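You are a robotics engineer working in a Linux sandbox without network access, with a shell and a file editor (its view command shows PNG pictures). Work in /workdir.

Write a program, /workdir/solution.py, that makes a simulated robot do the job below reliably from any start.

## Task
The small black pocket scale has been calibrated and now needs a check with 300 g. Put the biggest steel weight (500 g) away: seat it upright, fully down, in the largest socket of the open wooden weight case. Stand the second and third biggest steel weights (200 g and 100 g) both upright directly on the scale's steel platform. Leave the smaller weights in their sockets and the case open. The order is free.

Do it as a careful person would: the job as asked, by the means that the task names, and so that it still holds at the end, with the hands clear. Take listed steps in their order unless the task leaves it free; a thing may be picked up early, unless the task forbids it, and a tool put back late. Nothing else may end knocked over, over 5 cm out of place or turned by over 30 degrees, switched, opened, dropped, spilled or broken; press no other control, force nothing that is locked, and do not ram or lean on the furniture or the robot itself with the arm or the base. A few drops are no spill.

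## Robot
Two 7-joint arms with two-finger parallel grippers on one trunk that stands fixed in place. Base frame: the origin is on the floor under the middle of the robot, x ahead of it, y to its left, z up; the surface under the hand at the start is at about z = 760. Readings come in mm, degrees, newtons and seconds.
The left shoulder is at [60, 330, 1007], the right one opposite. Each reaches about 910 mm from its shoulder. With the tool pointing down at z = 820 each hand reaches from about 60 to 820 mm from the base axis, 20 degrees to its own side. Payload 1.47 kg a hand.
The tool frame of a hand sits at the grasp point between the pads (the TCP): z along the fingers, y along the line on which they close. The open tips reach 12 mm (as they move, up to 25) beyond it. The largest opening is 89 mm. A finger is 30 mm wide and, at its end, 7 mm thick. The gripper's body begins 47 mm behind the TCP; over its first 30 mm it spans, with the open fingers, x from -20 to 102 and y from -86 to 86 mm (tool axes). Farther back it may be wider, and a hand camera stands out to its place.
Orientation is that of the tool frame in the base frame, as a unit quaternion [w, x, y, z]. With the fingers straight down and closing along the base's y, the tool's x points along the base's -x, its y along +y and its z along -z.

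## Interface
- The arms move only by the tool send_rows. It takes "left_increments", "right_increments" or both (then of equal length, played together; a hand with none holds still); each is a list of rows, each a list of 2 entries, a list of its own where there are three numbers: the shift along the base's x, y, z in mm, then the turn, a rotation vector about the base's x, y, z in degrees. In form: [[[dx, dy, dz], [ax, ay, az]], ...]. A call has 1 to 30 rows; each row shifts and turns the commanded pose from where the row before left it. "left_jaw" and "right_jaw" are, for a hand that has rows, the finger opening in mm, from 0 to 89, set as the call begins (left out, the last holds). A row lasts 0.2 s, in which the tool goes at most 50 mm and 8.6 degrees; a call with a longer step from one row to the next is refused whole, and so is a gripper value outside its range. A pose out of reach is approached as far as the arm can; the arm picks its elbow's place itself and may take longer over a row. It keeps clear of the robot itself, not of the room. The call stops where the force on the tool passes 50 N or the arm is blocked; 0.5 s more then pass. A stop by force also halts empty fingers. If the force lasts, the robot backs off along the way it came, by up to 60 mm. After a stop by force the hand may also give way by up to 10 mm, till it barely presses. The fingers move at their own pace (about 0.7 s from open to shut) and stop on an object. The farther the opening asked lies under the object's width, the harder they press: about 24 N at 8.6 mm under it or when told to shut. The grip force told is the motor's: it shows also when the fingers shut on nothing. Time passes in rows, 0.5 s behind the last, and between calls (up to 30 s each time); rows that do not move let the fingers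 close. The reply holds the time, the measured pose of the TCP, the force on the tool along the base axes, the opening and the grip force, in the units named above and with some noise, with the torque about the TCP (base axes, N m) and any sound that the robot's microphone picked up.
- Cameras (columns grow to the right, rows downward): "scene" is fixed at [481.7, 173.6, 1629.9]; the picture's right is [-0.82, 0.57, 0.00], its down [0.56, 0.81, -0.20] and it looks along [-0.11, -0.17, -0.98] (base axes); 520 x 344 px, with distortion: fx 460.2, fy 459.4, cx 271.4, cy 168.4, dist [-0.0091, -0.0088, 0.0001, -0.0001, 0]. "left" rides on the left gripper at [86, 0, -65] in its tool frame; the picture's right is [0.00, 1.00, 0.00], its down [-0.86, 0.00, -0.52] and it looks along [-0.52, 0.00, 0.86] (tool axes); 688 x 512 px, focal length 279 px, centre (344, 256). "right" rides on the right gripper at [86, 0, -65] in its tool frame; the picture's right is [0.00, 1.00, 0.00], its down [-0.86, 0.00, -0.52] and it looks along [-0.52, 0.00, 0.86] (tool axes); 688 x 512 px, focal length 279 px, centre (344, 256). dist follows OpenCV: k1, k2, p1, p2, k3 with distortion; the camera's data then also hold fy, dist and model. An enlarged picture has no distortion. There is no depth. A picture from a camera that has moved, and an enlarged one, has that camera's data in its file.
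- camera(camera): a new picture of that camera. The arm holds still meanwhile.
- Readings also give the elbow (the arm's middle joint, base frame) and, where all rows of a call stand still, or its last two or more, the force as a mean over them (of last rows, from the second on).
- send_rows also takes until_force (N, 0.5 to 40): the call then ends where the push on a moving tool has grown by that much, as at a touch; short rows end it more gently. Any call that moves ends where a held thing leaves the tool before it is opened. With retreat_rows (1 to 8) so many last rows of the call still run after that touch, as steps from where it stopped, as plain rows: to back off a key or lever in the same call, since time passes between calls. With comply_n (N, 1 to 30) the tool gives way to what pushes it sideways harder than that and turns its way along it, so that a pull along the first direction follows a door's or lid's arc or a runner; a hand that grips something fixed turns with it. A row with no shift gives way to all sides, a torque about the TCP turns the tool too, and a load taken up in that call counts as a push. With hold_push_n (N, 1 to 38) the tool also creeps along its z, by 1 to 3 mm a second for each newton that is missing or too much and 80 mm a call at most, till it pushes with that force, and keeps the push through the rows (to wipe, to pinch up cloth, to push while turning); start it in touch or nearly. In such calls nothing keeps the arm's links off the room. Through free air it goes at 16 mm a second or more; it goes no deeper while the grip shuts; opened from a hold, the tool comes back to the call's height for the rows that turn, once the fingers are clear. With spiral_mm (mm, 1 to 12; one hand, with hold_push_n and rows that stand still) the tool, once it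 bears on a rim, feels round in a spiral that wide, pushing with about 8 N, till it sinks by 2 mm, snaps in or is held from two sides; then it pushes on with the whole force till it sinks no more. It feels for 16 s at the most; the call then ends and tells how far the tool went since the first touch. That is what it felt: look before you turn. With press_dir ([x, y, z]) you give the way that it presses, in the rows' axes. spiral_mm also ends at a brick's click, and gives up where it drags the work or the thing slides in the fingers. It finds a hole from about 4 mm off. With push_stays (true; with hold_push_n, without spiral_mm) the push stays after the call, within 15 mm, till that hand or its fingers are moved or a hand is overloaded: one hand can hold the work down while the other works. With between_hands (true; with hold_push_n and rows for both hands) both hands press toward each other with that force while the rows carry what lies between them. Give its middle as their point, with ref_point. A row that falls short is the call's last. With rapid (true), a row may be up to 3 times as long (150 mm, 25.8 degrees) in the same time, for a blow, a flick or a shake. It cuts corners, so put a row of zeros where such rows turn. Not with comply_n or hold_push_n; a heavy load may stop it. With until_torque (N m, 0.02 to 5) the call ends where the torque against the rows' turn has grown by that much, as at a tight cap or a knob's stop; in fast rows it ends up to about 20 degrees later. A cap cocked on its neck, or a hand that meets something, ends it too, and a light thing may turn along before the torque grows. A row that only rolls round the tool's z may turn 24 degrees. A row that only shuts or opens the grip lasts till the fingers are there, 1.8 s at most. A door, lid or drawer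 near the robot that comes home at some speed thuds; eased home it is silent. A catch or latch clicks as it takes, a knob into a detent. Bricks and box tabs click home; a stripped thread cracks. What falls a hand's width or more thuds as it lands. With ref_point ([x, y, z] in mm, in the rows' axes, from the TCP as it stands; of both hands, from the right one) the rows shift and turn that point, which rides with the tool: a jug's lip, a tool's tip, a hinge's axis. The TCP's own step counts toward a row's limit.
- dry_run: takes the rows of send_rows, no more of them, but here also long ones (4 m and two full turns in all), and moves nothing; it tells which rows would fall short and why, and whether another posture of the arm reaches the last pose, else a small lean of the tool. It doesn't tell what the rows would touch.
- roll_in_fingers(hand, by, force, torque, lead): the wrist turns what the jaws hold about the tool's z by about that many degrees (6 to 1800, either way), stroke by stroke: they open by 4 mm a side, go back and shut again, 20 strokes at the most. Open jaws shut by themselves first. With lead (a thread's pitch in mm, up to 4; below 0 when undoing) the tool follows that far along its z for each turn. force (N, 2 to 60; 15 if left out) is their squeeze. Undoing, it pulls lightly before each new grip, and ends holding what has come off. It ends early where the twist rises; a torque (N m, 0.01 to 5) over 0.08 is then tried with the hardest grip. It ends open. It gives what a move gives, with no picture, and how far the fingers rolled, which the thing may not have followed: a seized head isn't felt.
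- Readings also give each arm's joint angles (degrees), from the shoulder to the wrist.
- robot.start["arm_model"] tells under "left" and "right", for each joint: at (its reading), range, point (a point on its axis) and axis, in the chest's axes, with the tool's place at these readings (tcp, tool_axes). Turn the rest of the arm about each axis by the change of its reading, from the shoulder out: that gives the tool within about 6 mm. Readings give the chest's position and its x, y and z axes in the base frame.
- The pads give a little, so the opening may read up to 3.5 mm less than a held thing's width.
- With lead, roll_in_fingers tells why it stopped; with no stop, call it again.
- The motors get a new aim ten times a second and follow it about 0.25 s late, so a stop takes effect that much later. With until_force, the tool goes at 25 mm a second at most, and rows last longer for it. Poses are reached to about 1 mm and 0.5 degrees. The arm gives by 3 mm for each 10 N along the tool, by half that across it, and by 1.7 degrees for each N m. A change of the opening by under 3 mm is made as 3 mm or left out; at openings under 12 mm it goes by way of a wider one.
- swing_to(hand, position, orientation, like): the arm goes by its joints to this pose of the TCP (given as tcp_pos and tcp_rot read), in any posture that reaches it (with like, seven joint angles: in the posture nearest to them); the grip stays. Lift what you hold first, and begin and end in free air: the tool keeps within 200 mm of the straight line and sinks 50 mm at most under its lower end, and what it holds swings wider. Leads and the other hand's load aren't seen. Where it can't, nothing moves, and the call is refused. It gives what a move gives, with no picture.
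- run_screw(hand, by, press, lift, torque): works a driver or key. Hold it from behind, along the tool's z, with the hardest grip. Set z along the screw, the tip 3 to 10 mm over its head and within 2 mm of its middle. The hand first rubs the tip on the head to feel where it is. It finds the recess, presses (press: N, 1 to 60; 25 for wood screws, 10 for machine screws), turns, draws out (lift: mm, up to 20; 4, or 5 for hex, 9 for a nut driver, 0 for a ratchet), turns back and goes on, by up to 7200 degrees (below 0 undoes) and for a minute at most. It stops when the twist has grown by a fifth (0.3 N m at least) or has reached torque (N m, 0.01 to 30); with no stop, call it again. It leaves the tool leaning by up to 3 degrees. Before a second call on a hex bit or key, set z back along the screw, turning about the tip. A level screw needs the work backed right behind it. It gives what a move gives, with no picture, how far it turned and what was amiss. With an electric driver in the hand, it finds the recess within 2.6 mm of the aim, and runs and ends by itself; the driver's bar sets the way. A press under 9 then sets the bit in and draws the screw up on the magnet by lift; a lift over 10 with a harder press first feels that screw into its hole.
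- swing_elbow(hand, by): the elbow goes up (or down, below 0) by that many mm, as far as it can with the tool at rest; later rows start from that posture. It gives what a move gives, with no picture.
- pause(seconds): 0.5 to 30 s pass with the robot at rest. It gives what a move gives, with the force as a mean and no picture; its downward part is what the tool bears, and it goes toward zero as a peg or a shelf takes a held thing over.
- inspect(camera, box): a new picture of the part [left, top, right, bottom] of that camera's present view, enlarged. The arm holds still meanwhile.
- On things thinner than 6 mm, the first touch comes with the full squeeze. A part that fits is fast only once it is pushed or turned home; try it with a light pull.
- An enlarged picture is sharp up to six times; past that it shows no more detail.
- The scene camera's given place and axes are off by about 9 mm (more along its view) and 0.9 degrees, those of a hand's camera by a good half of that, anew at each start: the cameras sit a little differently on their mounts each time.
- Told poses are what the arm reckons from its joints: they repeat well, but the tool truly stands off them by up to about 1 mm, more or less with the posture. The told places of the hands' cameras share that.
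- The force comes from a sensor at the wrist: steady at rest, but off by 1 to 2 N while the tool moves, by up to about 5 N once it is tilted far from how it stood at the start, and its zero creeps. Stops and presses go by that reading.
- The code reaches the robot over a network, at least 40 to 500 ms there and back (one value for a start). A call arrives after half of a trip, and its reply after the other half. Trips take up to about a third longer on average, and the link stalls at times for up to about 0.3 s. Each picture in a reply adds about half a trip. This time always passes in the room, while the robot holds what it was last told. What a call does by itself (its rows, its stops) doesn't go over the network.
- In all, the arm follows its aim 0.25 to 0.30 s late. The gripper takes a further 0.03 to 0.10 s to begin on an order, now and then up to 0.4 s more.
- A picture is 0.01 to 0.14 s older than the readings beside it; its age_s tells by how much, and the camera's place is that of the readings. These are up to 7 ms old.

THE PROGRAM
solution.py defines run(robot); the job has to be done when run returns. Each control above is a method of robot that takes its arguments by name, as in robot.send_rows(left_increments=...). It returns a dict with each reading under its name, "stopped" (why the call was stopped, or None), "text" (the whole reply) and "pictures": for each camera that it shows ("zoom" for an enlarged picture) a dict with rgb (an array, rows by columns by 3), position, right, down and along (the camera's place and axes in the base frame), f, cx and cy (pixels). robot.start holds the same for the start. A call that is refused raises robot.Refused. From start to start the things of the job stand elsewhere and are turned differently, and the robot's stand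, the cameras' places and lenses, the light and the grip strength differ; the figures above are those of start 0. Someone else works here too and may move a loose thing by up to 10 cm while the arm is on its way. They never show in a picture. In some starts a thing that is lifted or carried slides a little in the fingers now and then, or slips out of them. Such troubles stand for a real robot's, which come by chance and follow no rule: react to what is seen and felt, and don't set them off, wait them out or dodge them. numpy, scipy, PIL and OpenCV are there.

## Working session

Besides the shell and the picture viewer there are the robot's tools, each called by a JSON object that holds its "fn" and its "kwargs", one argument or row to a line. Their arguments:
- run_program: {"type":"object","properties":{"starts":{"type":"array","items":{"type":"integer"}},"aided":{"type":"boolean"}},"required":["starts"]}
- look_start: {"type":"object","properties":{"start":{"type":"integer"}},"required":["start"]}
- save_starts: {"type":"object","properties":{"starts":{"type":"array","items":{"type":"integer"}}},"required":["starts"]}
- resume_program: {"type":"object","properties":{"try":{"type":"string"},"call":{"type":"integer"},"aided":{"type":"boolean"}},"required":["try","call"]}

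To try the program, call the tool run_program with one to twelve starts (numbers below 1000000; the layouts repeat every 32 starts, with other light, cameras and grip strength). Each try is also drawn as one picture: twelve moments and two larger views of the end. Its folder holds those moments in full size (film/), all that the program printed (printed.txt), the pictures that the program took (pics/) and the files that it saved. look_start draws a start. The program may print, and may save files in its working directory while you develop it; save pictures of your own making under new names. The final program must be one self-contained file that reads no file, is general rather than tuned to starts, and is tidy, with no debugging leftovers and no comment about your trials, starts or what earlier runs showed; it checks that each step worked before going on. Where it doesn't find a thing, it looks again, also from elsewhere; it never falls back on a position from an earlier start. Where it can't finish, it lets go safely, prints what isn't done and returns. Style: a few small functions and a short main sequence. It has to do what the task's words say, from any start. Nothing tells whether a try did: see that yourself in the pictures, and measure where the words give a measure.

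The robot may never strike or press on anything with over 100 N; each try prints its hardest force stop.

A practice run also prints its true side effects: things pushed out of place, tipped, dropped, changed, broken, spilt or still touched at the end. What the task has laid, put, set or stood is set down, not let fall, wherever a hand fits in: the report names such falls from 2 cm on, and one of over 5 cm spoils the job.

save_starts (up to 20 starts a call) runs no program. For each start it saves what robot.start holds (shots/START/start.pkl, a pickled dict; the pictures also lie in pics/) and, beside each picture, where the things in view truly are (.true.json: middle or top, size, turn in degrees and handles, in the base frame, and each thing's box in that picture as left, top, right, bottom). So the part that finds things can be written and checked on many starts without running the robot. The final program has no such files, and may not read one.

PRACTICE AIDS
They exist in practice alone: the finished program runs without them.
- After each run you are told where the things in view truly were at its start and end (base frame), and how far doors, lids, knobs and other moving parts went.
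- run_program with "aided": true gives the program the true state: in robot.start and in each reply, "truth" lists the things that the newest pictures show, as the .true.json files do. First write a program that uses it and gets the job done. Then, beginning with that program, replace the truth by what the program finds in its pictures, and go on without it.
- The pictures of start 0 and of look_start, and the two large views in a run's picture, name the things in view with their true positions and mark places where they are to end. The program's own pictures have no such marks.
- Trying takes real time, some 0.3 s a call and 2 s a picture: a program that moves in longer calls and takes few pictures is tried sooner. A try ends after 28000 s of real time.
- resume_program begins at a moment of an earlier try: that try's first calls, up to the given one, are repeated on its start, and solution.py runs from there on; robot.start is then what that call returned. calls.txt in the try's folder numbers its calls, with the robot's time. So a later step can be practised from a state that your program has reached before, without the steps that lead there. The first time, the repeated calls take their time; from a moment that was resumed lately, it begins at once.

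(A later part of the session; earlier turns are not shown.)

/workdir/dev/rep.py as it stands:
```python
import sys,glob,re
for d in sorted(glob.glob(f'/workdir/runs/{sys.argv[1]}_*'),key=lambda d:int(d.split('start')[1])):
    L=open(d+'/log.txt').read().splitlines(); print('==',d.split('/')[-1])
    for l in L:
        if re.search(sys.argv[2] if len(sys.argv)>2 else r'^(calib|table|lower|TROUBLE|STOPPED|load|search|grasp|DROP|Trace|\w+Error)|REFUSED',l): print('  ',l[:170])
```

{"fn": "run_program", "kwargs": {
  "starts": [8,9],
  "aided": true
}}

```text
start 8: the program ran to its end; ended at 155 s after 86 calls; force stops 0; side effects: none; picture: runs/015_start8/film.png
truly, at the start (base frame, mm): calibration weight middle [584.0, 92.0, 814.0], turned -90.0 degrees; five hundred gram socket top [573.0, -79.0, 766.0], turned -90.0 degrees; two hundred gram weight middle [573.0, -126.0, 790.0], turned -109.0 degrees; pocket scale platform top [584.0, 92.0, 781.0], turned -90.0 degrees; hundred gram weight middle [573.0, -165.0, 788.0], turned -98.0 degrees; case hook middle [531.0, -161.0, 775.0], turned to 70.0 degrees (shut 0.0, open 70.0); fifty gram weight middle [573.0, -199.0, 787.0], turned -87.0 degrees; tare key middle [521.0, 72.0, 779.0], slid to -0.0 (shut 0.0, open 1.0); twenty gram weight middle [573.0, -229.0, 787.0], turned -76.0 degrees; weight case middle [570.0, -178.0, 773.0], turned -90.0 degrees; weight case lid middle [641.0, -178.0, 820.0], turned to 92.0 degrees (shut 0.0, open 92.0); twenty gram weight middle [573.0, -256.0, 787.0], turned -65.0 degrees; ten gram weight middle [573.0, -282.0, 787.0], turned -54.0 degrees; pocket scale middle [570.0, 92.0, 771.0], turned -90.0 degrees
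truly, at the end (base frame, mm): calibration weight middle [573.0, -78.0, 799.0], turned -90.0 degrees; five hundred gram socket top [573.0, -79.0, 766.0], turned -90.0 degrees; two hundred gram weight middle [601.0, 92.0, 806.0], turned -109.0 degrees; pocket scale platform top [584.0, 92.0, 781.0], turned -90.0 degrees; hundred gram weight middle [567.0, 91.0, 801.0], turned -98.0 degrees; tare key middle [521.0, 72.0, 779.0], slid to -0.0 (shut 0.0, open 1.0); mode key middle [528.0, 72.0, 779.0], slid to -0.0 (shut 0.0, open 1.0); power key middle [534.0, 72.0, 779.0], slid to -0.0 (shut 0.0, open 1.0); pocket scale middle [570.0, 92.0, 771.0], turned -90.0 degrees; case hook middle [531.0, -161.0, 775.0], turned to 70.0 degrees (shut 0.0, open 70.0); weight case lid middle [641.0, -178.0, 820.0], turned to 92.0 degrees (shut 0.0, open 92.0); weight case middle [570.0, -178.0, 773.0], turned -90.0 degrees; fifty gram weight middle [573.0, -200.0, 787.0], turned -87.0 degrees; twenty gram weight middle [573.0, -229.0, 787.0], turned -76.0 degrees; woven mat middle [830.0, 80.0, 761.0], its own corners [[665.0, 310.0, 761.0], [665.0, -150.0, 761.0], [995.0, -150.0, 761.0], [995.0, 310.0, 761.0]], 100% lying open; twenty gram weight middle [573.0, -256.0, 787.0], turned -65.0 degrees
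truly, parts that move: case hook turns from 0 (shut) to 70 (open) degrees: 70 at the start, 70 to 70 on the way, 70 at the end; tare key slides from 0 (shut) to 1 (open) mm: -0 at the start, -0 to -0 on the way, -0 at the end; weight case lid turns from 0 (shut) to 92 (open) degrees: 92 at the start, 92 to 92 on the way, 92 at the end; mode key slides from 0 (shut) to 1 (open) mm: -0 at the start, -0 to -0 on the way, -0 at the end; power key slides from 0 (shut) to 1 (open) mm: -0 at the start, -0 to -0 on the way, -0 at the end; tester slider slides from 0 (shut) to 20 (open) mm: 0 at the start, 0 to 0 on the way, 0 at the end; right work table drawer slides from 0 (shut) to 661 (open) mm: 0 at the start, 0 to 0 on the way, 0 at the end
Done.

start 9: the program ran to its end; ended at 176 s after 92 calls; force stops 0; side effects: none; picture: runs/015_start9/film.png
truly, at the start (base frame, mm): calibration weight middle [684.0, 69.0, 814.0], turned -90.0 degrees; five hundred gram socket top [673.0, -102.0, 766.0], turned -90.0 degrees; two hundred gram weight middle [673.0, -149.0, 790.0], turned -109.0 degrees; pocket scale platform top [684.0, 69.0, 781.0], turned -90.0 degrees; hundred gram weight middle [673.0, -189.0, 788.0], turned -98.0 degrees; tare key middle [621.0, 49.0, 779.0], slid to -0.0 (shut 0.0, open 1.0); mode key middle [628.0, 49.0, 779.0], slid to -0.0 (shut 0.0, open 1.0); power key middle [634.0, 49.0, 779.0], slid to -0.0 (shut 0.0, open 1.0); pocket scale middle [670.0, 69.0, 771.0], turned -90.0 degrees; case hook middle [631.0, -184.0, 775.0], turned to 70.0 degrees (shut 0.0, open 70.0)
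truly, at the end (base frame, mm): calibration weight middle [674.0, -102.0, 799.0], turned -90.0 degrees; five hundred gram socket top [673.0, -102.0, 766.0], turned -90.0 degrees; two hundred gram weight middle [701.0, 68.0, 806.0], turned -109.0 degrees; pocket scale platform top [684.0, 69.0, 781.0], turned -90.0 degrees; hundred gram weight middle [666.0, 71.0, 801.0], turned -98.0 degrees; tare key middle [621.0, 49.0, 779.0], slid to -0.0 (shut 0.0, open 1.0); mode key middle [628.0, 49.0, 779.0], slid to -0.0 (shut 0.0, open 1.0); power key middle [634.0, 49.0, 779.0], slid to -0.0 (shut 0.0, open 1.0); pocket scale middle [670.0, 69.0, 771.0], turned -90.0 degrees; case hook middle [632.0, -184.0, 775.0], turned to 70.0 degrees (shut 0.0, open 70.0); weight case lid middle [741.0, -201.0, 820.0], turned to 92.0 degrees (shut 0.0, open 92.0); weight case middle [670.0, -201.0, 773.0], turned -90.0 degrees; fifty gram weight middle [673.0, -223.0, 787.0], turned -87.0 degrees; twenty gram weight middle [673.0, -252.0, 787.0], turned -76.0 degrees; woven mat middle [930.0, 80.0, 761.0], its own corners [[765.0, 310.0, 761.0], [765.0, -150.0, 761.0], [1095.0, -150.0, 761.0], [1095.0, 310.0, 761.0]], 100% lying open; twenty gram weight middle [673.0, -279.0, 787.0], turned -65.0 degrees
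truly, parts that move: tare key slides from 0 (shut) to 1 (open) mm: -0 at the start, -0 to -0 on the way, -0 at the end; mode key slides from 0 (shut) to 1 (open) mm: -0 at the start, -0 to -0 on the way, -0 at the end; power key slides from 0 (shut) to 1 (open) mm: -0 at the start, -0 to -0 on the way, -0 at the end; case hook turns from 0 (shut) to 70 (open) degrees: 70 at the start, 70 to 70 on the way, 70 at the end; weight case lid turns from 0 (shut) to 92 (open) degrees: 92 at the start, 92 to 92 on the way, 92 at the end; tester slider slides from 0 (shut) to 20 (open) mm: 0 at the start, 0 to 0 on the way, 0 at the end; right work table drawer slides from 0 (shut) to 661 (open) mm: 0 at the start, 0 to 0 on the way, 0 at the end
Done.
```

```bash
cd /workdir/dev; sed -i "s/r'^(calib|table.*REFUSED'/r'^(calib|table|lower|TROUBLE|STOPPED|load|search|grasp|DROP|Trace|\\\\w+Error)|REFUSED'/" rep.py; python rep.py 015
```

```text
== 015_start8
   calib [ 0.8  -3.6  -2.3  -0.32  0.38 -0.08] 759.64 1.41 [218, 208, 219]
   table right 15 [569.51  92.91 759.99   0.01] 1.26
   grasp 5.28 7.0 [-15.     0.08   0.  ] 45.76 52
   load 500 g [-0.33 -0.14  0.    0.  ] 0.7 [-0.35  0.02 -0.05 -0.47] 0.71
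   lower [ 0.15  0.64 -0.24]
   load 200 g [-1.05 -0.15  0.    0.  ] 0.66 [-0.97 -0.93  2.01 -1.69] 0.85
   lower [-0.06 -0.24 -1.31]
   load 100 g [-0.5   1.03  0.    0.  ] 0.71 [-1.19 -1.76  6.34 -3.67] 0.81
   lower [ 0.65 -0.76  0.93]
== 015_start9
   calib [ 0.93 -0.6   1.39 -0.03  0.36 -0.  ] 758.9 1.84 [172, 163, 180]
   table right 20 [670.53  69.3  760.58  -0.05] 1.31
   grasp 5.28 7.0 [-20.   -0.1   0. ] 45.5 52
   load 500 g [ 0.17 -0.12  0.    0.  ] 0.69 [ 0.09 -7.44 10.1   9.93] 0.81
   lower [-0.93  0.1  19.48]
   load 500 g [ 0.11 -1.9   0.    0.  ] 0.82 [ 0.04 -1.91  0.03  0.23] 0.82
   lower [ 0.76  0.01 -2.22]
   load 200 g [ 0.02 -0.14  0.    0.  ] 0.71 [ 0.15 -1.5   2.84 -0.18] 1.01
   lower [-0.49 -0.72 -1.8 ]
   load 100 g [0.26 0.16 0.   0.  ] 0.97 [0.28 0.12 0.1  0.05] 0.97
   lower [-0.04  1.07  0.16]
```

```bash
cd /workdir/dev; ls; sed -n 1,420p sol.py
```

```text
act.py
aided1.py
aided2.py
avg.py
brief.sh
build.sh
cal.py
data.py
drop.py
exp1.py
exp2.py
fing.py
fing2.py
fix.pkl
fix2.pkl
fix3.pkl
hands.png
harness.py
items.pkl
m.png
m1.py
m2.py
mont.py
mounts.py
prof.py
rep.py
scenes0.png
scenes1.png
see.py
sol.py
summ.py
t1.py
t10.py
t11.py
t12.py
t13.py
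t2.py
t3.py
t4.py
t4.txt
t5.py
t6.py
t7.py
t8.py
t9.py
vis.py
"""Seats the 500 g weight in its socket and stands the 200 g and 100 g weights on the scale.

Things are found by fitting their outlines to the edges in a hand camera's pictures. Lengths are
in mm, angles in degrees. The pose of the scale or the case is (x, y, z, yaw), that of a weight
(x, y, z of its middle, lean toward x, lean toward y).
"""
import itertools
from collections import namedtuple

import cv2
import numpy as np
from numpy.linalg import norm
from scipy.optimize import least_squares
from scipy.spatial.transform import Rotation as Rot

UP = np.array([0.0, 0.0, 1.0])
HIGH = 175  # height over the table at which the hand looks and travels
LOW = 38  # height over the table at which a weight's foot is carried
HALF = 0.87  # half a weight's height, in widths

# A place for a weight's foot, in the frame of a thing, and how deep it lies under the thing's top.
Place = namedtuple("Place", "thing foot sunk")
# In its socket, a weight is gripped pinch over its foot, with the jaws at opening.
Weight = namedtuple("Weight", "name width pinch opening home goal")
WEIGHTS = (
    Weight("500 g", 38, 36, 42.5, Place("scale", (14, 0, 21), 0), Place("case", (2.5, 99.2, 6), 19)),
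    Weight("200 g", 28, 38.5, 27.6, Place("case", (2.5, 52.2, 5.5), 19.5), Place("scale", (32, 0, 21), 0)),
    Weight("100 g", 22, 30, 26, Place("case", (2.5, 12.5, 8), 17), Place("scale", (-5, 0, 21), 0)))


class Trouble(Exception):
    """A step did not work."""


# ---------------------------------------------------------------- shapes

def unit(v):
    return v / (norm(v, axis=-1, keepdims=True) + 1e-9)


def grid(*axes):
    return np.stack(np.meshgrid(*axes, indexing="ij"), -1).reshape(-1, len(axes))


def turned(yaw):
    return Rot.from_euler("z", yaw, degrees=True)


def attitude(yaw, pitch):
    """The fingers down, closing level, and the hand leaning by pitch toward its camera's side."""
    return Rot.from_euler("yz", [180 - pitch, yaw], degrees=True)


def line(start, end, count):
    """Points along a straight edge, each with its tangent."""
    return np.c_[np.linspace(start, end, count), np.tile(np.subtract(end, start), (count, 1))]


def arc(centre, radius, first, last, count):
    """Points along a level arc, each with its tangent."""
    a = np.radians(np.linspace(first, last, count))
    return np.c_[centre + radius * np.c_[np.cos(a), np.sin(a), 0 * a], -np.sin(a), np.cos(a), 0 * a]


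SCALE_EDGES = np.vstack(
    [line((-52, y, 19), (50, y, 19), 9) for y in (-30.75, 30.75)]
    + [line((-52, y, 16), (52, y, 16), 6) for y in (-38.2, 38.2)]
    + [line((x, -24, z), (x, 24, z), count) for x, z, count in
       ((-63.25, 2, 4), (-55.25, 18.7, 8), (-26.75, 18.7, 8), (54.5, 18.7, 4), (62.75, 17, 4))]
    + [line((x, -7, 19), (x, 22, 19), count) for x, count in ((-50.75, 5), (-33.75, 12))]
    + [line((-48, y, 19), (-36, y, 19), count) for y, count in ((-10.75, 6), (25.75, 3))])
SCALE_BOXES = [((-64, -39, 0), (64, 39, 21))]
CASE_EDGES = np.vstack(
    [line((x, -122, z), (x, 122, z), 10) for x, z in ((-34, 0.5), (-34, 24.5), (33.25, 25), (36.5, 90))]
    + [line((-28, y, 25), (28, y, 25), 6) for y in (-126.7, 127.7)]
    + [line((37, y, 35), (37, y, 85), 5) for y in (-126.7, 127.7)]
    + [arc((2.7, y, 25), r, 90, 270, round(r * 0.7)) for y, r in
       ((99.2, 19.2), (52.2, 14.6), (12.5, 11.7), (-21.6, 9.6), (-51.4, 7.3), (-78.4, 7.3), (-104, 5.7))])
CASE_BOXES = [((-34, -128, 0), (34, 128, 25.5)), ((35, -128, 0), (92, 128, 96)),  # body, lid
              ((-47, -5, 0), (-34, 36, 26)), ((-7, -110, 0), (12, -12, 44))]  # hook, small weights
RIM_EDGES = arc((0, 0, 0), 19.2, 70, 290, 23)
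FINGER_EDGES = np.vstack([
    line((16.35, 2.8, -2.34), (16.35, 6, -2.34), 5), line((16.35, 6.89, -5), (16.35, 6.89, -14), 5),
    line((-10, 0.07, -1.16), (10, 0.07, -1.16), 5), line((-14.12, 0.07, -18), (-14.12, 0.07, -5), 5)])
# A weight of width 1 as seen from its +x side: what always shows, what shows from above, from below.
WEIGHT_EDGES = (
    np.vstack([line((0.06, y, 0.1), (0.06, y, 1.2), 8) for y in (-0.495, 0.495)]
              + [arc((0, 0, z), r, -80, 80, 11) for r, z in
                 ((0.495, 0), (0.495, 1.265), (0.44, 1.56), (0.44, 1.668), (0.34, 1.735))]),
    np.vstack([arc((0, 0, z), r, 95, 265, 11) for r, z in ((0.44, 1.668), (0.34, 1.74))]),
    arc((0, 0, 0), 0.495, 95, 265, 11))


def finger_reach(opening):
    """How far the finger tips stand beyond the TCP."""
    return np.sqrt(55 ** 2 - (opening / 2 - 9) ** 2) - 29.9


def hand_points(opening):
    """Points that fill the fingers, their links, the gripper's body, its camera and the wrist."""
    tip, y = finger_reach(opening), opening / 2
    boxes = [((-15, y, tip - 7.5), (15, y + 7, tip)), ((-15, y, tip - 38), (15, y + 13, tip - 7.5)),
             ((-15, y, -47), (15, y + 35, tip - 38)), ((-20, 0, -77), (20, 86, -47)),
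             ((20, 0, -104), (112, 28, -48)), ((-45, 0, -250), (45, 45, -90))]
    half = np.vstack([grid(*np.linspace(low, high, 7).T) for low, high in boxes])
    return np.vstack([half, half * [1, -1, 1]])


def axis_of(poses):
    """A weight's direction from foot to knob."""
    lean = np.radians(poses[..., 3:5])
    angle = norm(lean, axis=-1, keepdims=True)
    return np.concatenate([unit(lean) * np.sin(angle), np.cos(angle)], -1)


def weight_pose(foot, axis, width):
    lean = unit(axis[:2]) * np.degrees(np.arccos(np.clip(axis[2], -1, 1)))
    return np.r_[foot + HALF * width * axis, lean]


def foot_of(pose, width):
    return pose[:3] - HALF * width * axis_of(pose)


# An outline gives, for many poses and one view: points, their tangents and how far each is to be seen.

def thing_outline(edges):
    def outline(poses, view):
        frames = turned(poses[:, 3:4]).as_matrix().transpose(0, 2, 1)
        return poses[:, None, :3] + edges[:, :3] @ frames, edges[:, 3:] @ frames, 1.0
    return outline


def weight_outline(width, sunk=0):
    edges = np.vstack(WEIGHT_EDGES)
    points = np.maximum(edges[:, :3] * width, [-width, -width, sunk]) - HALF * width * UP

    def outline(poses, view):
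        axis, sight = axis_of(poses), unit(view.origin - poses[:, :3])
        across = unit(np.cross(axis, sight))
        frames = np.stack([np.cross(across, axis), across, axis], 1)
        facing = 4 * (axis * sight).sum(1)
        seen = np.clip(np.c_[np.ones(len(poses)), facing - 0.8, -facing - 0.8], 0, 1)
        return (poses[:, None, :3] + points @ frames, edges[:, 3:] @ frames,
                np.repeat(seen, [len(part) for part in WEIGHT_EDGES], 1))
    return outline


def finger_outline(camera_shifts, view):
    position, rotation, opening = view.tool
    points, tangents = FINGER_EDGES[:, :3] + [0, opening / 2, finger_reach(opening)], FINGER_EDGES[:, 3:]
    points, tangents = (rotation.apply(np.vstack([v, v * [1, -1, 1]])) for v in (points, tangents))
    return position + points - (camera_shifts @ view.axes)[:, None], tangents, 1.0


# ---------------------------------------------------------------- seeing

def edge_field(rgb):
    """Edge direction (as a doubled angle) and strength, evened out for light and contrast."""
    image = cv2.GaussianBlur(rgb.astype("f4"), (0, 0), 0.7)
    gx, gy = cv2.Scharr(image, -1, 1, 0) / 32, cv2.Scharr(image, -1, 0, 1) / 32
    xx, yy, xy = (gx * gx).mean(2), (gy * gy).mean(2), (gx * gy).mean(2)
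    strength = np.sqrt(xx + yy) + 1e-6
    usual = cv2.GaussianBlur(strength + 0.035 * (image.mean(2) + 25), (0, 0), 2.5)
    return np.dstack([xx - yy, 2 * xy]) / (strength * usual)[..., None]


class View:
    """A hand camera's picture: projects points and tells how well they lie on edges."""

    def __init__(self, picture, tool):
        self.rgb, self.f, self.tool = picture["rgb"], picture["f"], tool
        self.centre = np.array([picture["cx"], picture["cy"]]) - 0.5
        self.told = np.array(picture["position"]), Rot.from_matrix([picture[k] for k in ("right", "down", "along")])
        self.fields = {0: edge_field(self.rgb)}
        self.mount(np.zeros(6))

    def mount(self, error):
        """Applies the camera's mounting error: a shift and a turn in its own axes."""
        self.axes = (Rot.from_rotvec(-error[3:], degrees=True) * self.told[1]).as_matrix()
        self.origin = self.told[0] + error[:3] @ self.axes
        return self

    def pixels(self, points):
        c = (points - self.origin) @ self.axes.T
        return c[..., :2] / np.maximum(c[..., 2:], 1) * self.f + self.centre

    def on_plane(self, pixels, z):
        rays = np.c_[(pixels - self.centre) / self.f, np.ones(len(pixels))] @ self.axes
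        return self.origin + rays * (z - self.origin[2]) / rays[:, 2:]

    def support(self, points, tangents, slack):
        """Edge strength at points along their tangents, blurred by slack mm."""
        axes = self.axes.astype("f4").T
        c, t = (points.astype("f4") - self.origin.astype("f4")) @ axes, tangents.astype("f4") @ axes
        depth = np.maximum(c[..., 2], 1)
        x, y = c[..., 0] / depth, c[..., 1] / depth
        tx, ty = t[..., 0] - x * t[..., 2], t[..., 1] - y * t[..., 2]
        blur = round(min(slack * self.f / np.median(depth[:, 0]), 8))
        if blur not in self.fields:
            wide = cv2.GaussianBlur(self.fields[0], (0, 0), 3 * blur)
            self.fields[blur] = cv2.GaussianBlur(self.fields[0], (0, 0), blur) - 0.7 * wide
        cx, cy, f = np.float32([*self.centre, self.f])
        e = cv2.remap(self.fields[blur], x * f + cx, y * f + cy, cv2.INTER_LINEAR)
        return (e[..., 0] * (ty * ty - tx * tx) - e[..., 1] * 2 * tx * ty) / (tx * tx + ty * ty + 1e-9)


def rate(outline, views, poses, slack):
    """Mean edge support of each pose's outline over the views."""
    def part(some, view):
        points, tangents, seen = outline(some, view)
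        support = view.support(points, tangents, slack)
        return np.average(support, 1, np.broadcast_to(seen, support.shape))
    return np.concatenate([np.mean([part(poses[i:i + 2000], view) for view in views], 0)
                           for i in range(0, len(poses), 2000)])


def distinct(poses, scores, apart, count):
    """The best poses, no two of them within apart of each other."""
    poses, kept = poses[np.argsort(-scores)[:5000]], []
    while len(poses) and len(kept) < count:
        kept.append(poses[0])
        poses = poses[(np.abs(poses - poses[0]) > apart).any(1)]
    return np.array(kept)


def fit(outline, views, poses, steps, keep=8):
    """Climbs from the best of these poses, in ever smaller steps, to the best fit: (pose, score)."""
    poses, steps = np.atleast_2d(poses).astype(float), np.array(steps, float)
    moves = grid(*[(0, -1, 1) if step else (0,) for step in steps])
    scores = rate(outline, views, poses, 0.6 * steps.max(initial=0, where=np.arange(len(steps)) < 3))
    while steps[:3].max() > 0.04:
        poses = distinct(poses, scores, 1.5 * steps, keep if steps[:3].max() > 0.5 else 2)
        steps *= 0.7
        trials = poses[:, None] + moves * steps
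        scores = rate(outline, views, np.vstack(trials), 0.6 * steps[:3].max()).reshape(len(poses), -1)
        poses, scores = trials[np.arange(len(poses)), scores.argmax(1)], scores.max(1)
    return poses[scores.argmax()], scores.max()


def grain_matches(a, b, z):
    """Pixel pairs of two views that show the same bit of the table's grain."""
    x0, y0, _ = (a.origin + b.origin) / 2
    places = grid(x0 + np.arange(380.0), y0 + np.arange(-260.0, 260), [z]).reshape(380, 520, 3)
    flat, pairs = [], []
    for view in a, b:
        grey = np.log(view.rgb[:280].sum(2, dtype="f4") + 30)
        grey = cv2.remap(grey, view.pixels(places).astype("f4"), None, cv2.INTER_LINEAR)
        flat.append(cv2.GaussianBlur(grey, (0, 0), 1) - cv2.GaussianBlur(grey, (0, 0), 3))
    for i, j in grid(range(30, 350, 16), range(30, 490, 16)):
        patch = flat[0][i - 16:i + 17, j - 16:j + 17]
        likeness = cv2.matchTemplate(flat[1][i - 28:i + 29, j - 28:j + 29], patch, cv2.TM_CCOEFF_NORMED)
        _, best, _, (column, row) = cv2.minMaxLoc(likeness)
        if best > 0.6 and 0 < row < 24 and 0 < column < 24 and 0.001 < patch.std() < 0.05:
            before, after = (likeness[[row + d, row], [column, column + d]] for d in (-1, 1))
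            bend = 2 * best - before - after
            if bend.min() > 0.01:
                shift = np.array([row, column]) - 12 + (after - before) / (2 * bend)
                pairs.append([a.pixels(places[i, j]), b.pixels(places[i, j] + [*shift, 0])])
    return np.array(pairs).reshape(-1, 2, 2)


def calibrate(views, table):
    """The camera's mounting error and the table's height, from views at one attitude: the grain
    gives the turn and the height over the table, the hand's own fingers give the shift."""
    matches = [(a, b, grain_matches(a, b, table)) for a, b in itertools.combinations(views, 2)]

    def misfit(x):
        for view in views:
            view.mount(np.r_[0, 0, 0, x[:3]])
        gaps = [a.on_plane(m[:, 0], table + x[3]) - b.on_plane(m[:, 1], table + x[3]) for a, b, m in matches]
        return np.r_[np.vstack(gaps)[:, :2].ravel(), x * [0.5, 0.5, 0.5, 0.02]]

    x = np.zeros(4)
    for spread in 3.0, 0.5:
        x = least_squares(misfit, x, loss="cauchy", f_scale=spread).x
    misfit(x)
    shift, score = fit(finger_outline, views, grid(*[np.arange(-16, 17, 2)] * 3), (2, 2, 2))
    log("calib", np.r_[shift, x[:3]], table + x[3] + (shift @ views[0].axes)[2], score, [len(m[2]) for m in matches])  #D
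    return np.r_[shift, x[:3]], table + x[3] + (shift @ views[0].axes)[2]


# ---------------------------------------------------------------- the hand

class Hand:
    """One arm with its gripper and camera. Its load is a held weight's foot and axis in the tool frame."""

    def __init__(self, robot, side):
        self.robot, self.side, self.sign = robot, side, 1 if side == "left" else -1
        self.camera_error, self.load = np.zeros(6), None
        self.note(robot.start)
        self.aim = self.position, self.rotation

    def note(self, reply):
        self.position, quaternion, self.opening, self.joints = (
            np.array(reply[f"{self.side}_{key}"]) for key in ("tcp_pos", "tcp_rot", "grip_width", "joint angles"))
        self.rotation = Rot.from_quat(np.roll(quaternion, -1))

    def rows_to(self, position, rotation, step, turn):
        """Rows to a pose: a straight line, the shortest tilt, and the roll that the last joint allows."""
        start, first = self.aim
        a, b = first.apply(UP), rotation.apply(UP)
        tilt = unit(np.cross(a, b)) * np.arccos(np.clip(a @ b, -1, 1))
        roll = ((Rot.from_rotvec(tilt) * first).inv() * rotation).as_rotvec()[2]
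        if abs(self.joints[6] - self.sign * np.degrees(roll)) > 195:
            roll -= 2 * np.pi * np.sign(roll)
        count = int(max(norm(position - start) / step, np.degrees(norm(tilt) + abs(roll)) / turn)) + 1
        share = np.linspace(0, 1, count + 1)[:, None]
        way = Rot.from_rotvec(share * tilt) * first * Rot.from_rotvec(share * roll * UP)
        turns = (way[1:] * way[:-1].inv()).as_rotvec(degrees=True)
        return [[((position - start) / count).tolist(), t.tolist()] for t in turns]

    def send(self, rows, jaw=None, feel=None):
        """Plays rows; tells whether they were ended by the touch asked for."""
        options = {f"{self.side}_increments": rows, f"{self.side}_jaw": jaw, "until_force": feel}
        reply = self.robot.send_rows(**{key: value for key, value in options.items() if value is not None})
        self.note(reply)
        if reply["stopped"]:
            self.aim = self.position, self.rotation
        if self.load is not None and self.opening < 15:
            raise Trouble("it slipped out of the fingers")
        if reply["stopped"] and not feel:
            raise Trouble(reply["stopped"])
        return bool(reply["stopped"])

    def move(self, position, rotation=None, jaw=None, feel=None, step=35):
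        """Goes to a pose. With feel it goes slowly, ends at a push of so many newtons and tells if it did."""
        rotation = self.aim[1] if rotation is None else rotation
        rows = self.rows_to(position, rotation, min(step, 10) if feel else step, 7)
        self.aim = position, rotation
        if any(self.send(rows[i:i + 30], jaw, feel) for i in range(0, len(rows), 30)):
            return True
        if norm(self.position - position) > 8 or (self.rotation * rotation.inv()).magnitude() > 0.1:
            self.aim = self.position, self.rotation
            raise Trouble("the arm fell short")
        if not feel:
            self.aim = position + 0.3 * (self.position - position), rotation
        return False

    def creep(self, position, rotation=None, feel=6):
        """Goes slowly along a way that should be free."""
        if self.move(position, rotation, feel=feel):
            raise Trouble("something was in the way")

    def set_jaw(self, jaw):
        self.send([[[0, 0, 0], [0, 0, 0]]] * 2, float(jaw))

    def can_reach(self, position, rotation, height):
        """Whether the arm can come down to a pose from a height."""
        rows = self.rows_to(np.r_[position[:2], height], rotation, 100, 25)
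        rows.append([[0, 0, float(position[2] - height)], [0, 0, 0]])
        return "short" not in self.robot.dry_run(**{f"{self.side}_increments": rows})["text"]

    def stretch(self, position, rotation):
        """How far the arm has to stretch for a pose."""
        along = rotation.apply(UP)
        wrist = position - 247 * along - [60, 330 * self.sign, 1007]
        return np.hypot(norm(np.cross(wrist, along)) - 76, wrist @ along)

    def look(self):
        picture = self.robot.camera(camera=self.side)["pictures"][self.side]
        return View(picture, (self.position, self.rotation, self.opening)).mount(self.camera_error)

    def take_load(self, pose, width):
        self.load = self.rotation.inv().apply([foot_of(pose, width) - self.position, axis_of(pose)])

    def load_pose(self, width):
        foot, axis = self.rotation.apply(self.load)
        return weight_pose(self.position + foot, axis, width)

    def upright_pitch(self):
        """The pitch at which the load stands upright."""
        return np.degrees(np.arctan2(-self.load[1, 0], -self.load[1, 2]))

    def position_for(self, foot, rotation):
        """Where the TCP has to be for the load's foot to be at a point."""
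        return foot - rotation.apply(self.load[0])


# ---------------------------------------------------------------- the bench

class Thing:
    """The scale or the case."""

    def __init__(self, name, edges, boxes, least_score):
        self.name, self.outline, self.boxes, self.least_score = name, thing_outline(edges), boxes, least_score
        self.pose = None

    def at(self, point):
        return self.pose[:3] + turned(self.pose[3]).apply(point)

    def local(self, points):
        return (points - self.pose[:3]) @ turned(self.pose[3]).as_matrix()

    def find(self, views, centre, spans=(120, 120), margin=0.0):
        """Searches each view around a point of the table; keeps the best fit if it is good enough."""
        xs, ys = (c + np.arange(-span, span + 1, 7) for c, span in zip(centre, spans))
        poses = grid(xs, ys, centre[2:3], np.arange(-180, 180, 9))
        pose, score = max((fit(self.outline, [v], poses, (6, 6, 0, 6), 30) for v in views), key=lambda f: f[1])
        log("find", self.name, pose, score)  #D
        if score > self.least_score + margin:
            self.pose = pose
        return score > self.least_score + margin


class Bench:
    """What is known of the table and the things on it, and the hand that works there."""

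    def __init__(self, robot):
        self.hands = [Hand(robot, side) for side in ("left", "right")]
        self.hand, self.pitch, self.table = self.hands[0], 15, 760.0
        self.things = {"scale": Thing("scale", SCALE_EDGES, SCALE_BOXES, 0.75),
                       "case": Thing("case", CASE_EDGES, CASE_BOXES, 0.45)}
        self.where = {weight: weight.home for weight in WEIGHTS}  # a place, or else a pose

    def foot(self, place):
        return self.things[place.thing].at(place.foot)

    def yaw(self, place):
        """The hand's yaw at a place: in line with its thing, and at the case away from the lid."""
```

```bash
cd /workdir/dev; sed -n 420,820p sol.py
```

```text
        """The hand's yaw at a place: in line with its thing, and at the case away from the lid."""
        yaw = self.things[place.thing].pose[3]
        return yaw if place.thing == "case" else (yaw + 90) % 180 - 90

    def pose(self, weight):
        where = self.where[weight]
        return weight_pose(self.foot(where), UP, weight.width) if isinstance(where, Place) else where

    def clearance(self, points, but):
        """The distance of points from the table and all that is known on it, but for one weight."""
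        gaps = [points[..., 2] - self.table]
        for thing in self.things.values():
            local = thing.local(points)
            gaps += [norm(local - np.clip(local, low, high), axis=-1) for low, high in thing.boxes]
        for weight in set(WEIGHTS) - {but}:
            pose = self.pose(weight)
            offsets, axis = points - pose[:3], axis_of(pose)
            beside = norm(np.cross(offsets, axis), axis=-1) - weight.width / 2
            beyond = np.abs(offsets @ axis) - HALF * weight.width
            gaps.append(np.hypot(np.maximum(beside, 0), np.maximum(beyond, 0)))
        return np.min(gaps, 0)

    def survey(self, hands, things):
        """Looks over the table from one place after another until all these things are found."""
        for x, y, height, margin in ((380, 230, 340, 0.15), (300, 130, 300, 0.15), (470, 130, 250, 0.1),
                                     (450, 380, 270, 0.1), (400, 200, 280, 0)):
            views = []
            for hand in hands:
                hand.move(np.array([x, y * hand.sign, self.table + height]), attitude(0, 15))
                views.append(hand.look())
            things = [t for t in things if not t.find(views, (540, 0, self.table), (270, 480), margin)]
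            if not things:
                return
        raise Trouble(f"the {things[0].name} is not to be seen")

    def go_high(self, point, rotation):
        """Rises, and then goes over a point."""
        hand, high = self.hand, self.table + HIGH
        if hand.position[2] < high - 10:
            hand.creep(hand.aim[0] + 30 * UP, feel=14)
            hand.move(np.r_[hand.aim[0][:2], high])
        hand.move(np.r_[point[:2], high], rotation, jaw=70 if hand.load is None else None)

    def look_at(self, point, yaw=0, offset=(-34, 0, 0)):
        self.go_high(point + turned(yaw).apply(offset), attitude(yaw, self.pitch))
        return self.hand.look()

    def look_at_place(self, place):
        """Looks at a place from above and finds its thing anew, following it if it has been moved."""
        thing = self.things[place.thing]
        for _ in range(4):
            before = self.foot(place)
            view = self.look_at(before, self.yaw(place))
            if not thing.find([view], thing.pose):
                self.survey([self.hand], [thing])
            elif norm(self.foot(place) - before) < 25:
                return view
        raise Trouble(f"the {thing.name} is not to be seen from close by")


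# ---------------------------------------------------------------- the steps

def choose_hand(bench):
    """Takes the hand, and the least pitch, that reach all places with ease; parks the other hand."""
    points = [bench.foot(place) + 100 * UP for weight in WEIGHTS for place in (weight.home, weight.goal)]
    for bench.pitch in 15, 20, 25, 30:
        stretch = [max(hand.stretch(p, attitude(0, bench.pitch)) for p in points) for hand in bench.hands]
        if min(stretch) < 625:
            break
    bench.hand, other = bench.hands if stretch[0] < stretch[1] else bench.hands[::-1]
    other.move(np.array([300, 450 * other.sign, bench.table + 340]), attitude(0, 0))
    return np.mean(points, 0)


def get_ready(bench):
    """Finds the scale and the case, calibrates the working hand's camera and measures the table's height."""
    bench.survey(bench.hands, bench.things.values())
    middle, views = choose_hand(bench), []
    hand, scale, case = bench.hand, bench.things["scale"], bench.things["case"]
    for offset in (-150, 100 * hand.sign, 200), (-100, -40 * hand.sign, 150), (-80, 40 * hand.sign, 80):
        hand.move(middle + offset, attitude(0, bench.pitch), jaw=89)
        views.append(hand.look())
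    hand.camera_error, bench.table = calibrate(views, bench.table)
    scale.pose[2] = case.pose[2] = bench.table
    views = [view.mount(hand.camera_error) for view in views[1:]]
    if not case.find(views, case.pose):
        bench.survey([hand], [case])
    views = [views[-1], bench.look_at_place(WEIGHTS[0].home)]
    scale.pose, score = fit(scale.outline, views, scale.pose, (1.5, 1.5, 1.5, 1))
    log("table", hand.side, bench.pitch, scale.pose, score)  #D
    bench.table = case.pose[2] = scale.pose[2]


def sight(bench, weight, view):
    """Fits a weight close to where it should be, at that height and lean; None if it isn't there."""
    pose, where = bench.pose(weight), bench.where[weight]
    sunk = where.sunk if isinstance(where, Place) else 0
    around = np.arange(-8, 9, 2) if not sunk else [0]
    poses = pose + grid(around, around, [0], [0], [0])
    pose, score = fit(weight_outline(weight.width, sunk), [view], poses, (1.5, 1.5, 0, 0, 0))
    log("sight", weight.name, pose, pose[:2] - bench.pose(weight)[:2], score)  #D
    return pose if score > 0.52 else None


def resting_poses(bench, weight, centre):
    """Poses around a point in which a fallen weight may have come to rest."""
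    width, step = weight.width, weight.width / 7
    around = np.arange(-130, 131, step)
    heights = bench.table + np.arange(width / 2, 27 + width, 0.185 * width)
    middles = grid(centre[0] + around, centre[1] + around, heights)
    gap = bench.clearance(middles, weight)
    leans = np.vstack([arc((0, 0, 0), lean, 0, 360, count + 1)[1:, :2] for lean, count in
                       ((0, 1), (22, 6), (45, 11), (68, 15), (90, 18))])
    propped = (gap < middles[:, 2] - bench.table - 0.1) & (0.3 * width < gap) & (gap < width)
    groups = ((propped, leans), (np.isclose(gap, width / 2), leans[-18:]),
              (np.isclose(gap, HALF * width), leans[:1]))
    poses = [np.c_[np.repeat(middles[kept], len(some), 0), np.tile(some, (kept.sum(), 1))] for kept, some in groups]
    return np.vstack(poses + [weight_pose(bench.foot(p), UP, width) for p in (weight.home, weight.goal)])


def settled(bench, weight, pose):
    """The place that a weight stands in; else its pose, put right on the level that it stands on."""
    foot = foot_of(pose, weight.width)
    if norm(pose[3:]) < 8:
        for place in weight.home, weight.goal:
            if norm(foot - bench.foot(place)) < 4:
                return place
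        for level in bench.table + np.array([0, 21, 25]):
            if abs(foot[2] - level) <= 2:
                return weight_pose(np.r_[foot[:2], level], UP, weight.width)
    return pose


def search(bench, weight):
    """Looks all around for a weight that is not where it should be."""
    outline, last = weight_outline(weight.width), bench.pose(weight)[:3]
    for shift in (0, 0, 0), (-60, 0, 0), (-30, 170, 0), (-30, -170, 0):
        centre = last + shift
        views = [bench.look_at(centre, offset=offset) for offset in ((-90, 70, 0), (-90, -70, 0), (-34, 0, 0))]
        for thing in bench.things.values():
            thing.find(views, thing.pose, (21, 21), 0.15)
        poses, step = resting_poses(bench, weight, centre), weight.width / 9
        poses = poses[np.argsort(-rate(outline, views[-1:], poses, 0.6 * step))[:20000]]
        pose, score = fit(outline, views, poses, (step, step, step, 10, 10), 30)
        log("search", weight.name, pose, score)  #D
        if score > 0.48:
            bench.where[weight] = settled(bench, weight, pose)
            return bench.pose(weight)
    raise Trouble("it is not to be seen")


def locate(bench, weight):
    """The pose of a weight, seen afresh."""
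    where = bench.where[weight]
    pose = sight(bench, weight, bench.look_at_place(where)) if isinstance(where, Place) else None
    return search(bench, weight) if pose is None else pose


def at_goal(bench, weight, pose):
    off = norm(foot_of(pose, weight.width) - bench.foot(weight.goal))
    return norm(pose[3:]) < 8 and off < (3 if weight.goal.sunk else 5)


def grasp_position(weight, pose, rotation, height):
    """Where the TCP goes to have the pads on a weight's axis, at a height over its foot, with the
    tips no lower than the weight itself."""
    axis, along = axis_of(pose), rotation.apply(UP)
    position = foot_of(pose, weight.width) + height * axis - 15 * along
    lowest_tip = position[2] + 25 * along[2] - 15 * norm(along[:2])
    underside = pose[2] - weight.width * (HALF * abs(axis[2]) + norm(axis[:2]) / 2)
    return position + max(0, underside + 3 - lowest_tip) * UP


def grasps(bench, weight, pose):
    """The ways to grip a free weight, each as (merit, clearance, rotation, height, opening).
    Those that can be turned upright into the working attitude have more merit."""
    lean, heading = norm(pose[3:]), np.degrees(np.arctan2(pose[4], pose[3]))
    sides = [(heading, -lean), (heading + 180, lean)]
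    if lean < 8:
        sides = [(bench.yaw(weight.goal) + turn, 0) for turn in range(-150, 181, 30)]
    for (yaw, tilt), pitch, spare in itertools.product(sides, (bench.pitch, 0, 30, -20, -40, -60), (14, 8, 4)):
        rotation, opening = attitude(yaw, pitch), weight.width + spare
        height = 0.95 * weight.width + 10 * np.cos(np.radians(pitch - tilt))
        points = grasp_position(weight, pose, rotation, height) + rotation.apply(hand_points(opening))
        room = min(bench.clearance(points, weight).min(), spare / 2)
        unusual = (rotation * attitude(bench.yaw(weight.goal), bench.pitch).inv()).magnitude()
        yield min(room, 3) + 0.02 * spare + 2 * (0 <= pitch - tilt <= 36) - unusual / 4, room, rotation, height, opening


def choose_grasp(bench, weight, pose):
    """The rotation, the height over the foot and the opening with which to grip a weight."""
    where = bench.where[weight]
    if isinstance(where, Place) and where.sunk:
        height = weight.pinch + 10 / np.cos(np.radians(bench.pitch))
        return attitude(bench.yaw(where), bench.pitch), height, weight.opening
    for merit, room, rotation, height, opening in sorted(grasps(bench, weight, pose), key=lambda g: -g[0]):
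        position = grasp_position(weight, pose, rotation, height)
        if room > 0.5 and bench.hand.can_reach(position, rotation, bench.table + HIGH):
            log("grasp", merit, room, (rotation * attitude(0, 0).inv()).as_euler("yzx", degrees=True), height, opening)  #D
            return rotation, height, opening
    raise Trouble("the fingers find no room around it")


def pick(bench, weight, pose):
    """Grips a weight, after a last look from close by."""
    hand, above = bench.hand, (weight.width + 5) * UP
    rotation, height, opening = choose_grasp(bench, weight, pose)
    position = grasp_position(weight, pose, rotation, height)
    bench.go_high(position, rotation)
    hand.set_jaw(opening)
    hand.creep(position + above)
    pose = sight(bench, weight, hand.look())
    if pose is None:
        bench.where[weight] = bench.pose(weight)
        raise Trouble("it was not there at the last look")
    position = grasp_position(weight, pose, rotation, height)
    hand.creep(position + above)
    if hand.move(position, feel=4, step=3) and hand.position[2] > position[2] + 5:
        raise Trouble("the fingers did not get around it")
    hand.set_jaw(0)
    if not 0.8 * weight.width < hand.opening < weight.width + 3:
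        hand.set_jaw(max(opening, hand.opening + 4))
        raise Trouble("the fingers did not close on it")
    hand.take_load(pose, weight.width)
    bench.where[weight] = pose


def way_is_free(bench, weight, feet, rotation):
    """Whether the hand with its upright load keeps clear of everything as the foot passes these points."""
    hand = bench.hand
    body = [arc((0, 0, z * weight.width), weight.width / 2, 0, 360, 17)[:, :3] for z in (0, 0.6, 1.2, 1.7)]
    points = np.vstack(body + [hand.position_for(0, rotation) + rotation.apply(hand_points(hand.opening))])
    way = np.vstack([np.linspace(a, b, 20) for a, b in zip(feet, feet[1:])])
    return bench.clearance(way[:, None] + points, weight).min() > 3


def carry(bench, weight, point, rotation):
    """Takes the load over a point: low, where a way is free, so that it cannot fall far; else high."""
    hand, case = bench.hand, bench.things["case"]
    foot = foot_of(hand.load_pose(weight.width), weight.width)
    start, end = (np.r_[p[:2], bench.table + LOW] for p in (foot, point))
    before_case = [case.at((-50, v, LOW)) for v in (case.local(foot)[1], 125)]
    if (rotation * hand.rotation.inv()).magnitude() < 0.35:
        for feet in [start, end], [start, *before_case, end]:
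            if way_is_free(bench, weight, feet, rotation):
                hand.creep(hand.aim[0] + max(start[2] - foot[2], 0) * UP, feel=14)
                for foot in feet[1:]:
                    hand.creep(hand.position_for(foot, rotation), rotation)
                return
    bench.go_high(hand.position_for(end, rotation), rotation)
    hand.creep(hand.position_for(end, rotation))


def check_load(hand, weight, view):
    """Measures how the weight sits in the fingers now. One picture tells little about its distance,
    so it counts as having only slid unless a tilted or shifted pose fits much better."""
    outline, pose = weight_outline(weight.width), hand.load_pose(weight.width)
    across = hand.rotation.apply([0, 1, 0])
    forward = np.cross(across, UP)
    basis = np.array([np.r_[across, 0, 0], np.r_[UP, 0, 0], np.r_[forward, 0, 0], np.r_[0, 0, 0, forward[:2]]])

    def changed(changes, view):
        return outline(pose + changes @ basis, view)

    drops = np.arange(-20, 5, 2)
    slid, score = fit(changed, [view], grid([0], drops, [0], [0]), (1.5, 1.5, 0, 0))
    tilted, better = fit(changed, [view], grid([0], drops, np.arange(-12, 13, 2), np.arange(-30, 31, 5)),
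                         (1.5, 1.5, 1.5, 3))
    log("load", weight.name, slid, score, tilted, better)  #D
    hand.take_load(pose + (tilted if better > score + 0.15 else slid) @ basis, weight.width)


def sight_goal(bench, weight, view):
    """Where the weight's foot is to go, as this view shows it; None if the thing isn't there."""
    thing, sunk = bench.things[weight.goal.thing], weight.goal.sunk
    if not thing.find([view], thing.pose):
        return None
    goal = bench.foot(weight.goal)
    if sunk:
        rim, score = fit(thing_outline(RIM_EDGES), [view], np.r_[goal + sunk * UP, thing.pose[3]], (1, 1, 0, 0))
        log("rim", rim[:2] - goal[:2], score)  #D
        goal[:2] = rim[:2]
    return goal


def lower(hand, foot, sunk):
    """Lowers the load till it touches, most gently where it may meet an edge; tells if it got down."""
    rotation = hand.aim[1]
    for height, step, feel in (sunk + 3, 10, 3), (sunk - 4, 1, 3), (-8, 2, 7):
        if hand.move(hand.position_for(foot + height * UP, rotation), feel=feel, step=step):
            log("lower", hand.position - hand.position_for(foot, rotation))  #D
            return hand.position[2] < hand.position_for(foot, rotation)[2] + 6
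    return False


def let_go(hand):
    hand.load = None
    hand.set_jaw(hand.opening + 4.5)


def put(bench, weight):
    """Carries the held weight to its goal, sets it down there and lets go."""
    hand, place, nudges = bench.hand, weight.goal, [0, 1, -1, 2, -2]
    for _ in range(9):
        rotation = attitude(bench.yaw(place), hand.upright_pitch())
        carry(bench, weight, bench.foot(place), rotation)
        view = hand.look()
        check_load(hand, weight, view)
        goal, pose = sight_goal(bench, weight, view), hand.load_pose(weight.width)
        if goal is None:
            bench.look_at_place(place)
        elif norm(goal[:2] - pose[:2]) < 4 and norm(pose[3:]) < 3:
            goal += turned(bench.yaw(place)).apply([nudges.pop(0), 0, 0])
            hand.creep(hand.position_for(np.r_[goal[:2], bench.table + LOW], rotation))
            if lower(hand, goal, place.sunk):
                let_go(hand)
                bench.where[weight] = place
                return
        if not nudges:
            break
    raise Trouble("it did not go down in its place")


def put_aside(bench, weight):
    """Sets the held weight down between the case and the scale: upright if the wrist allows,
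    else lying with its knob toward the robot, from where it can be righted."""
    hand, pitch = bench.hand, bench.hand.upright_pitch()
    spots = np.linspace(bench.foot(WEIGHTS[0].home), bench.foot(WEIGHTS[0].goal), 30)
    spot = np.r_[spots[bench.clearance(spots + 50 * UP - spots * UP + bench.table * UP, weight).argmax(), :2], bench.table]
    if -65 < pitch < 40:
        rotation = attitude(0 if pitch > -10 else 180, pitch)
    else:
        rotation = attitude(180, pitch - 90) if pitch > 0 else attitude(0, pitch + 90)
        spot += [HALF * weight.width, 0, weight.width / 2]
    carry(bench, weight, spot, rotation)
    lower(hand, spot, 0)
    bench.where[weight] = hand.load_pose(weight.width)
    let_go(hand)


def free_hand(bench, weight):
    """After trouble: notes where a weight was lost, or sets down one that is still held."""
    hand = bench.hand
    try:
        if hand.load is not None and hand.opening >= 15:
            put_aside(bench, weight)
    except Trouble:
        if hand.opening >= 15:
            hand.move(np.r_[hand.aim[0][:2], bench.table], feel=7, step=3)
    finally:
        if hand.load is not None:
            bench.where[weight] = hand.load_pose(weight.width)
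            let_go(hand)


def bring(bench, weight):
    """Works on a weight until it is seen at its goal; tells whether that came about."""
    for _ in range(8):
        try:
            pose = locate(bench, weight)
            if at_goal(bench, weight, pose):
                bench.where[weight] = weight.goal
                return True
            pick(bench, weight, pose)
            if -2 < bench.hand.upright_pitch() < 38:
                put(bench, weight)
            else:
                put_aside(bench, weight)
        except Trouble as trouble:
            print(f"The {weight.name} weight: {trouble}.")
            log("TROUBLE", weight.name, trouble)  #D
            free_hand(bench, weight)
    return False


def run(robot):
    bench, left = Bench(robot), list(WEIGHTS)
    try:
        get_ready(bench)
        if all(bring(bench, weight) for weight in WEIGHTS):
            left = [weight for weight in WEIGHTS if not bring(bench, weight)]
        bench.go_high(bench.hand.aim[0] - [40, 0, 0], attitude(0, bench.pitch))
    except (Trouble, robot.Refused) as trouble:
        print(f"Stopped: {trouble}.")
        log("STOPPED", trouble)  #D
    print("Not done: " + ", ".join(f"the {weight.name} weight" for weight in left) if left else "Done.")
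```

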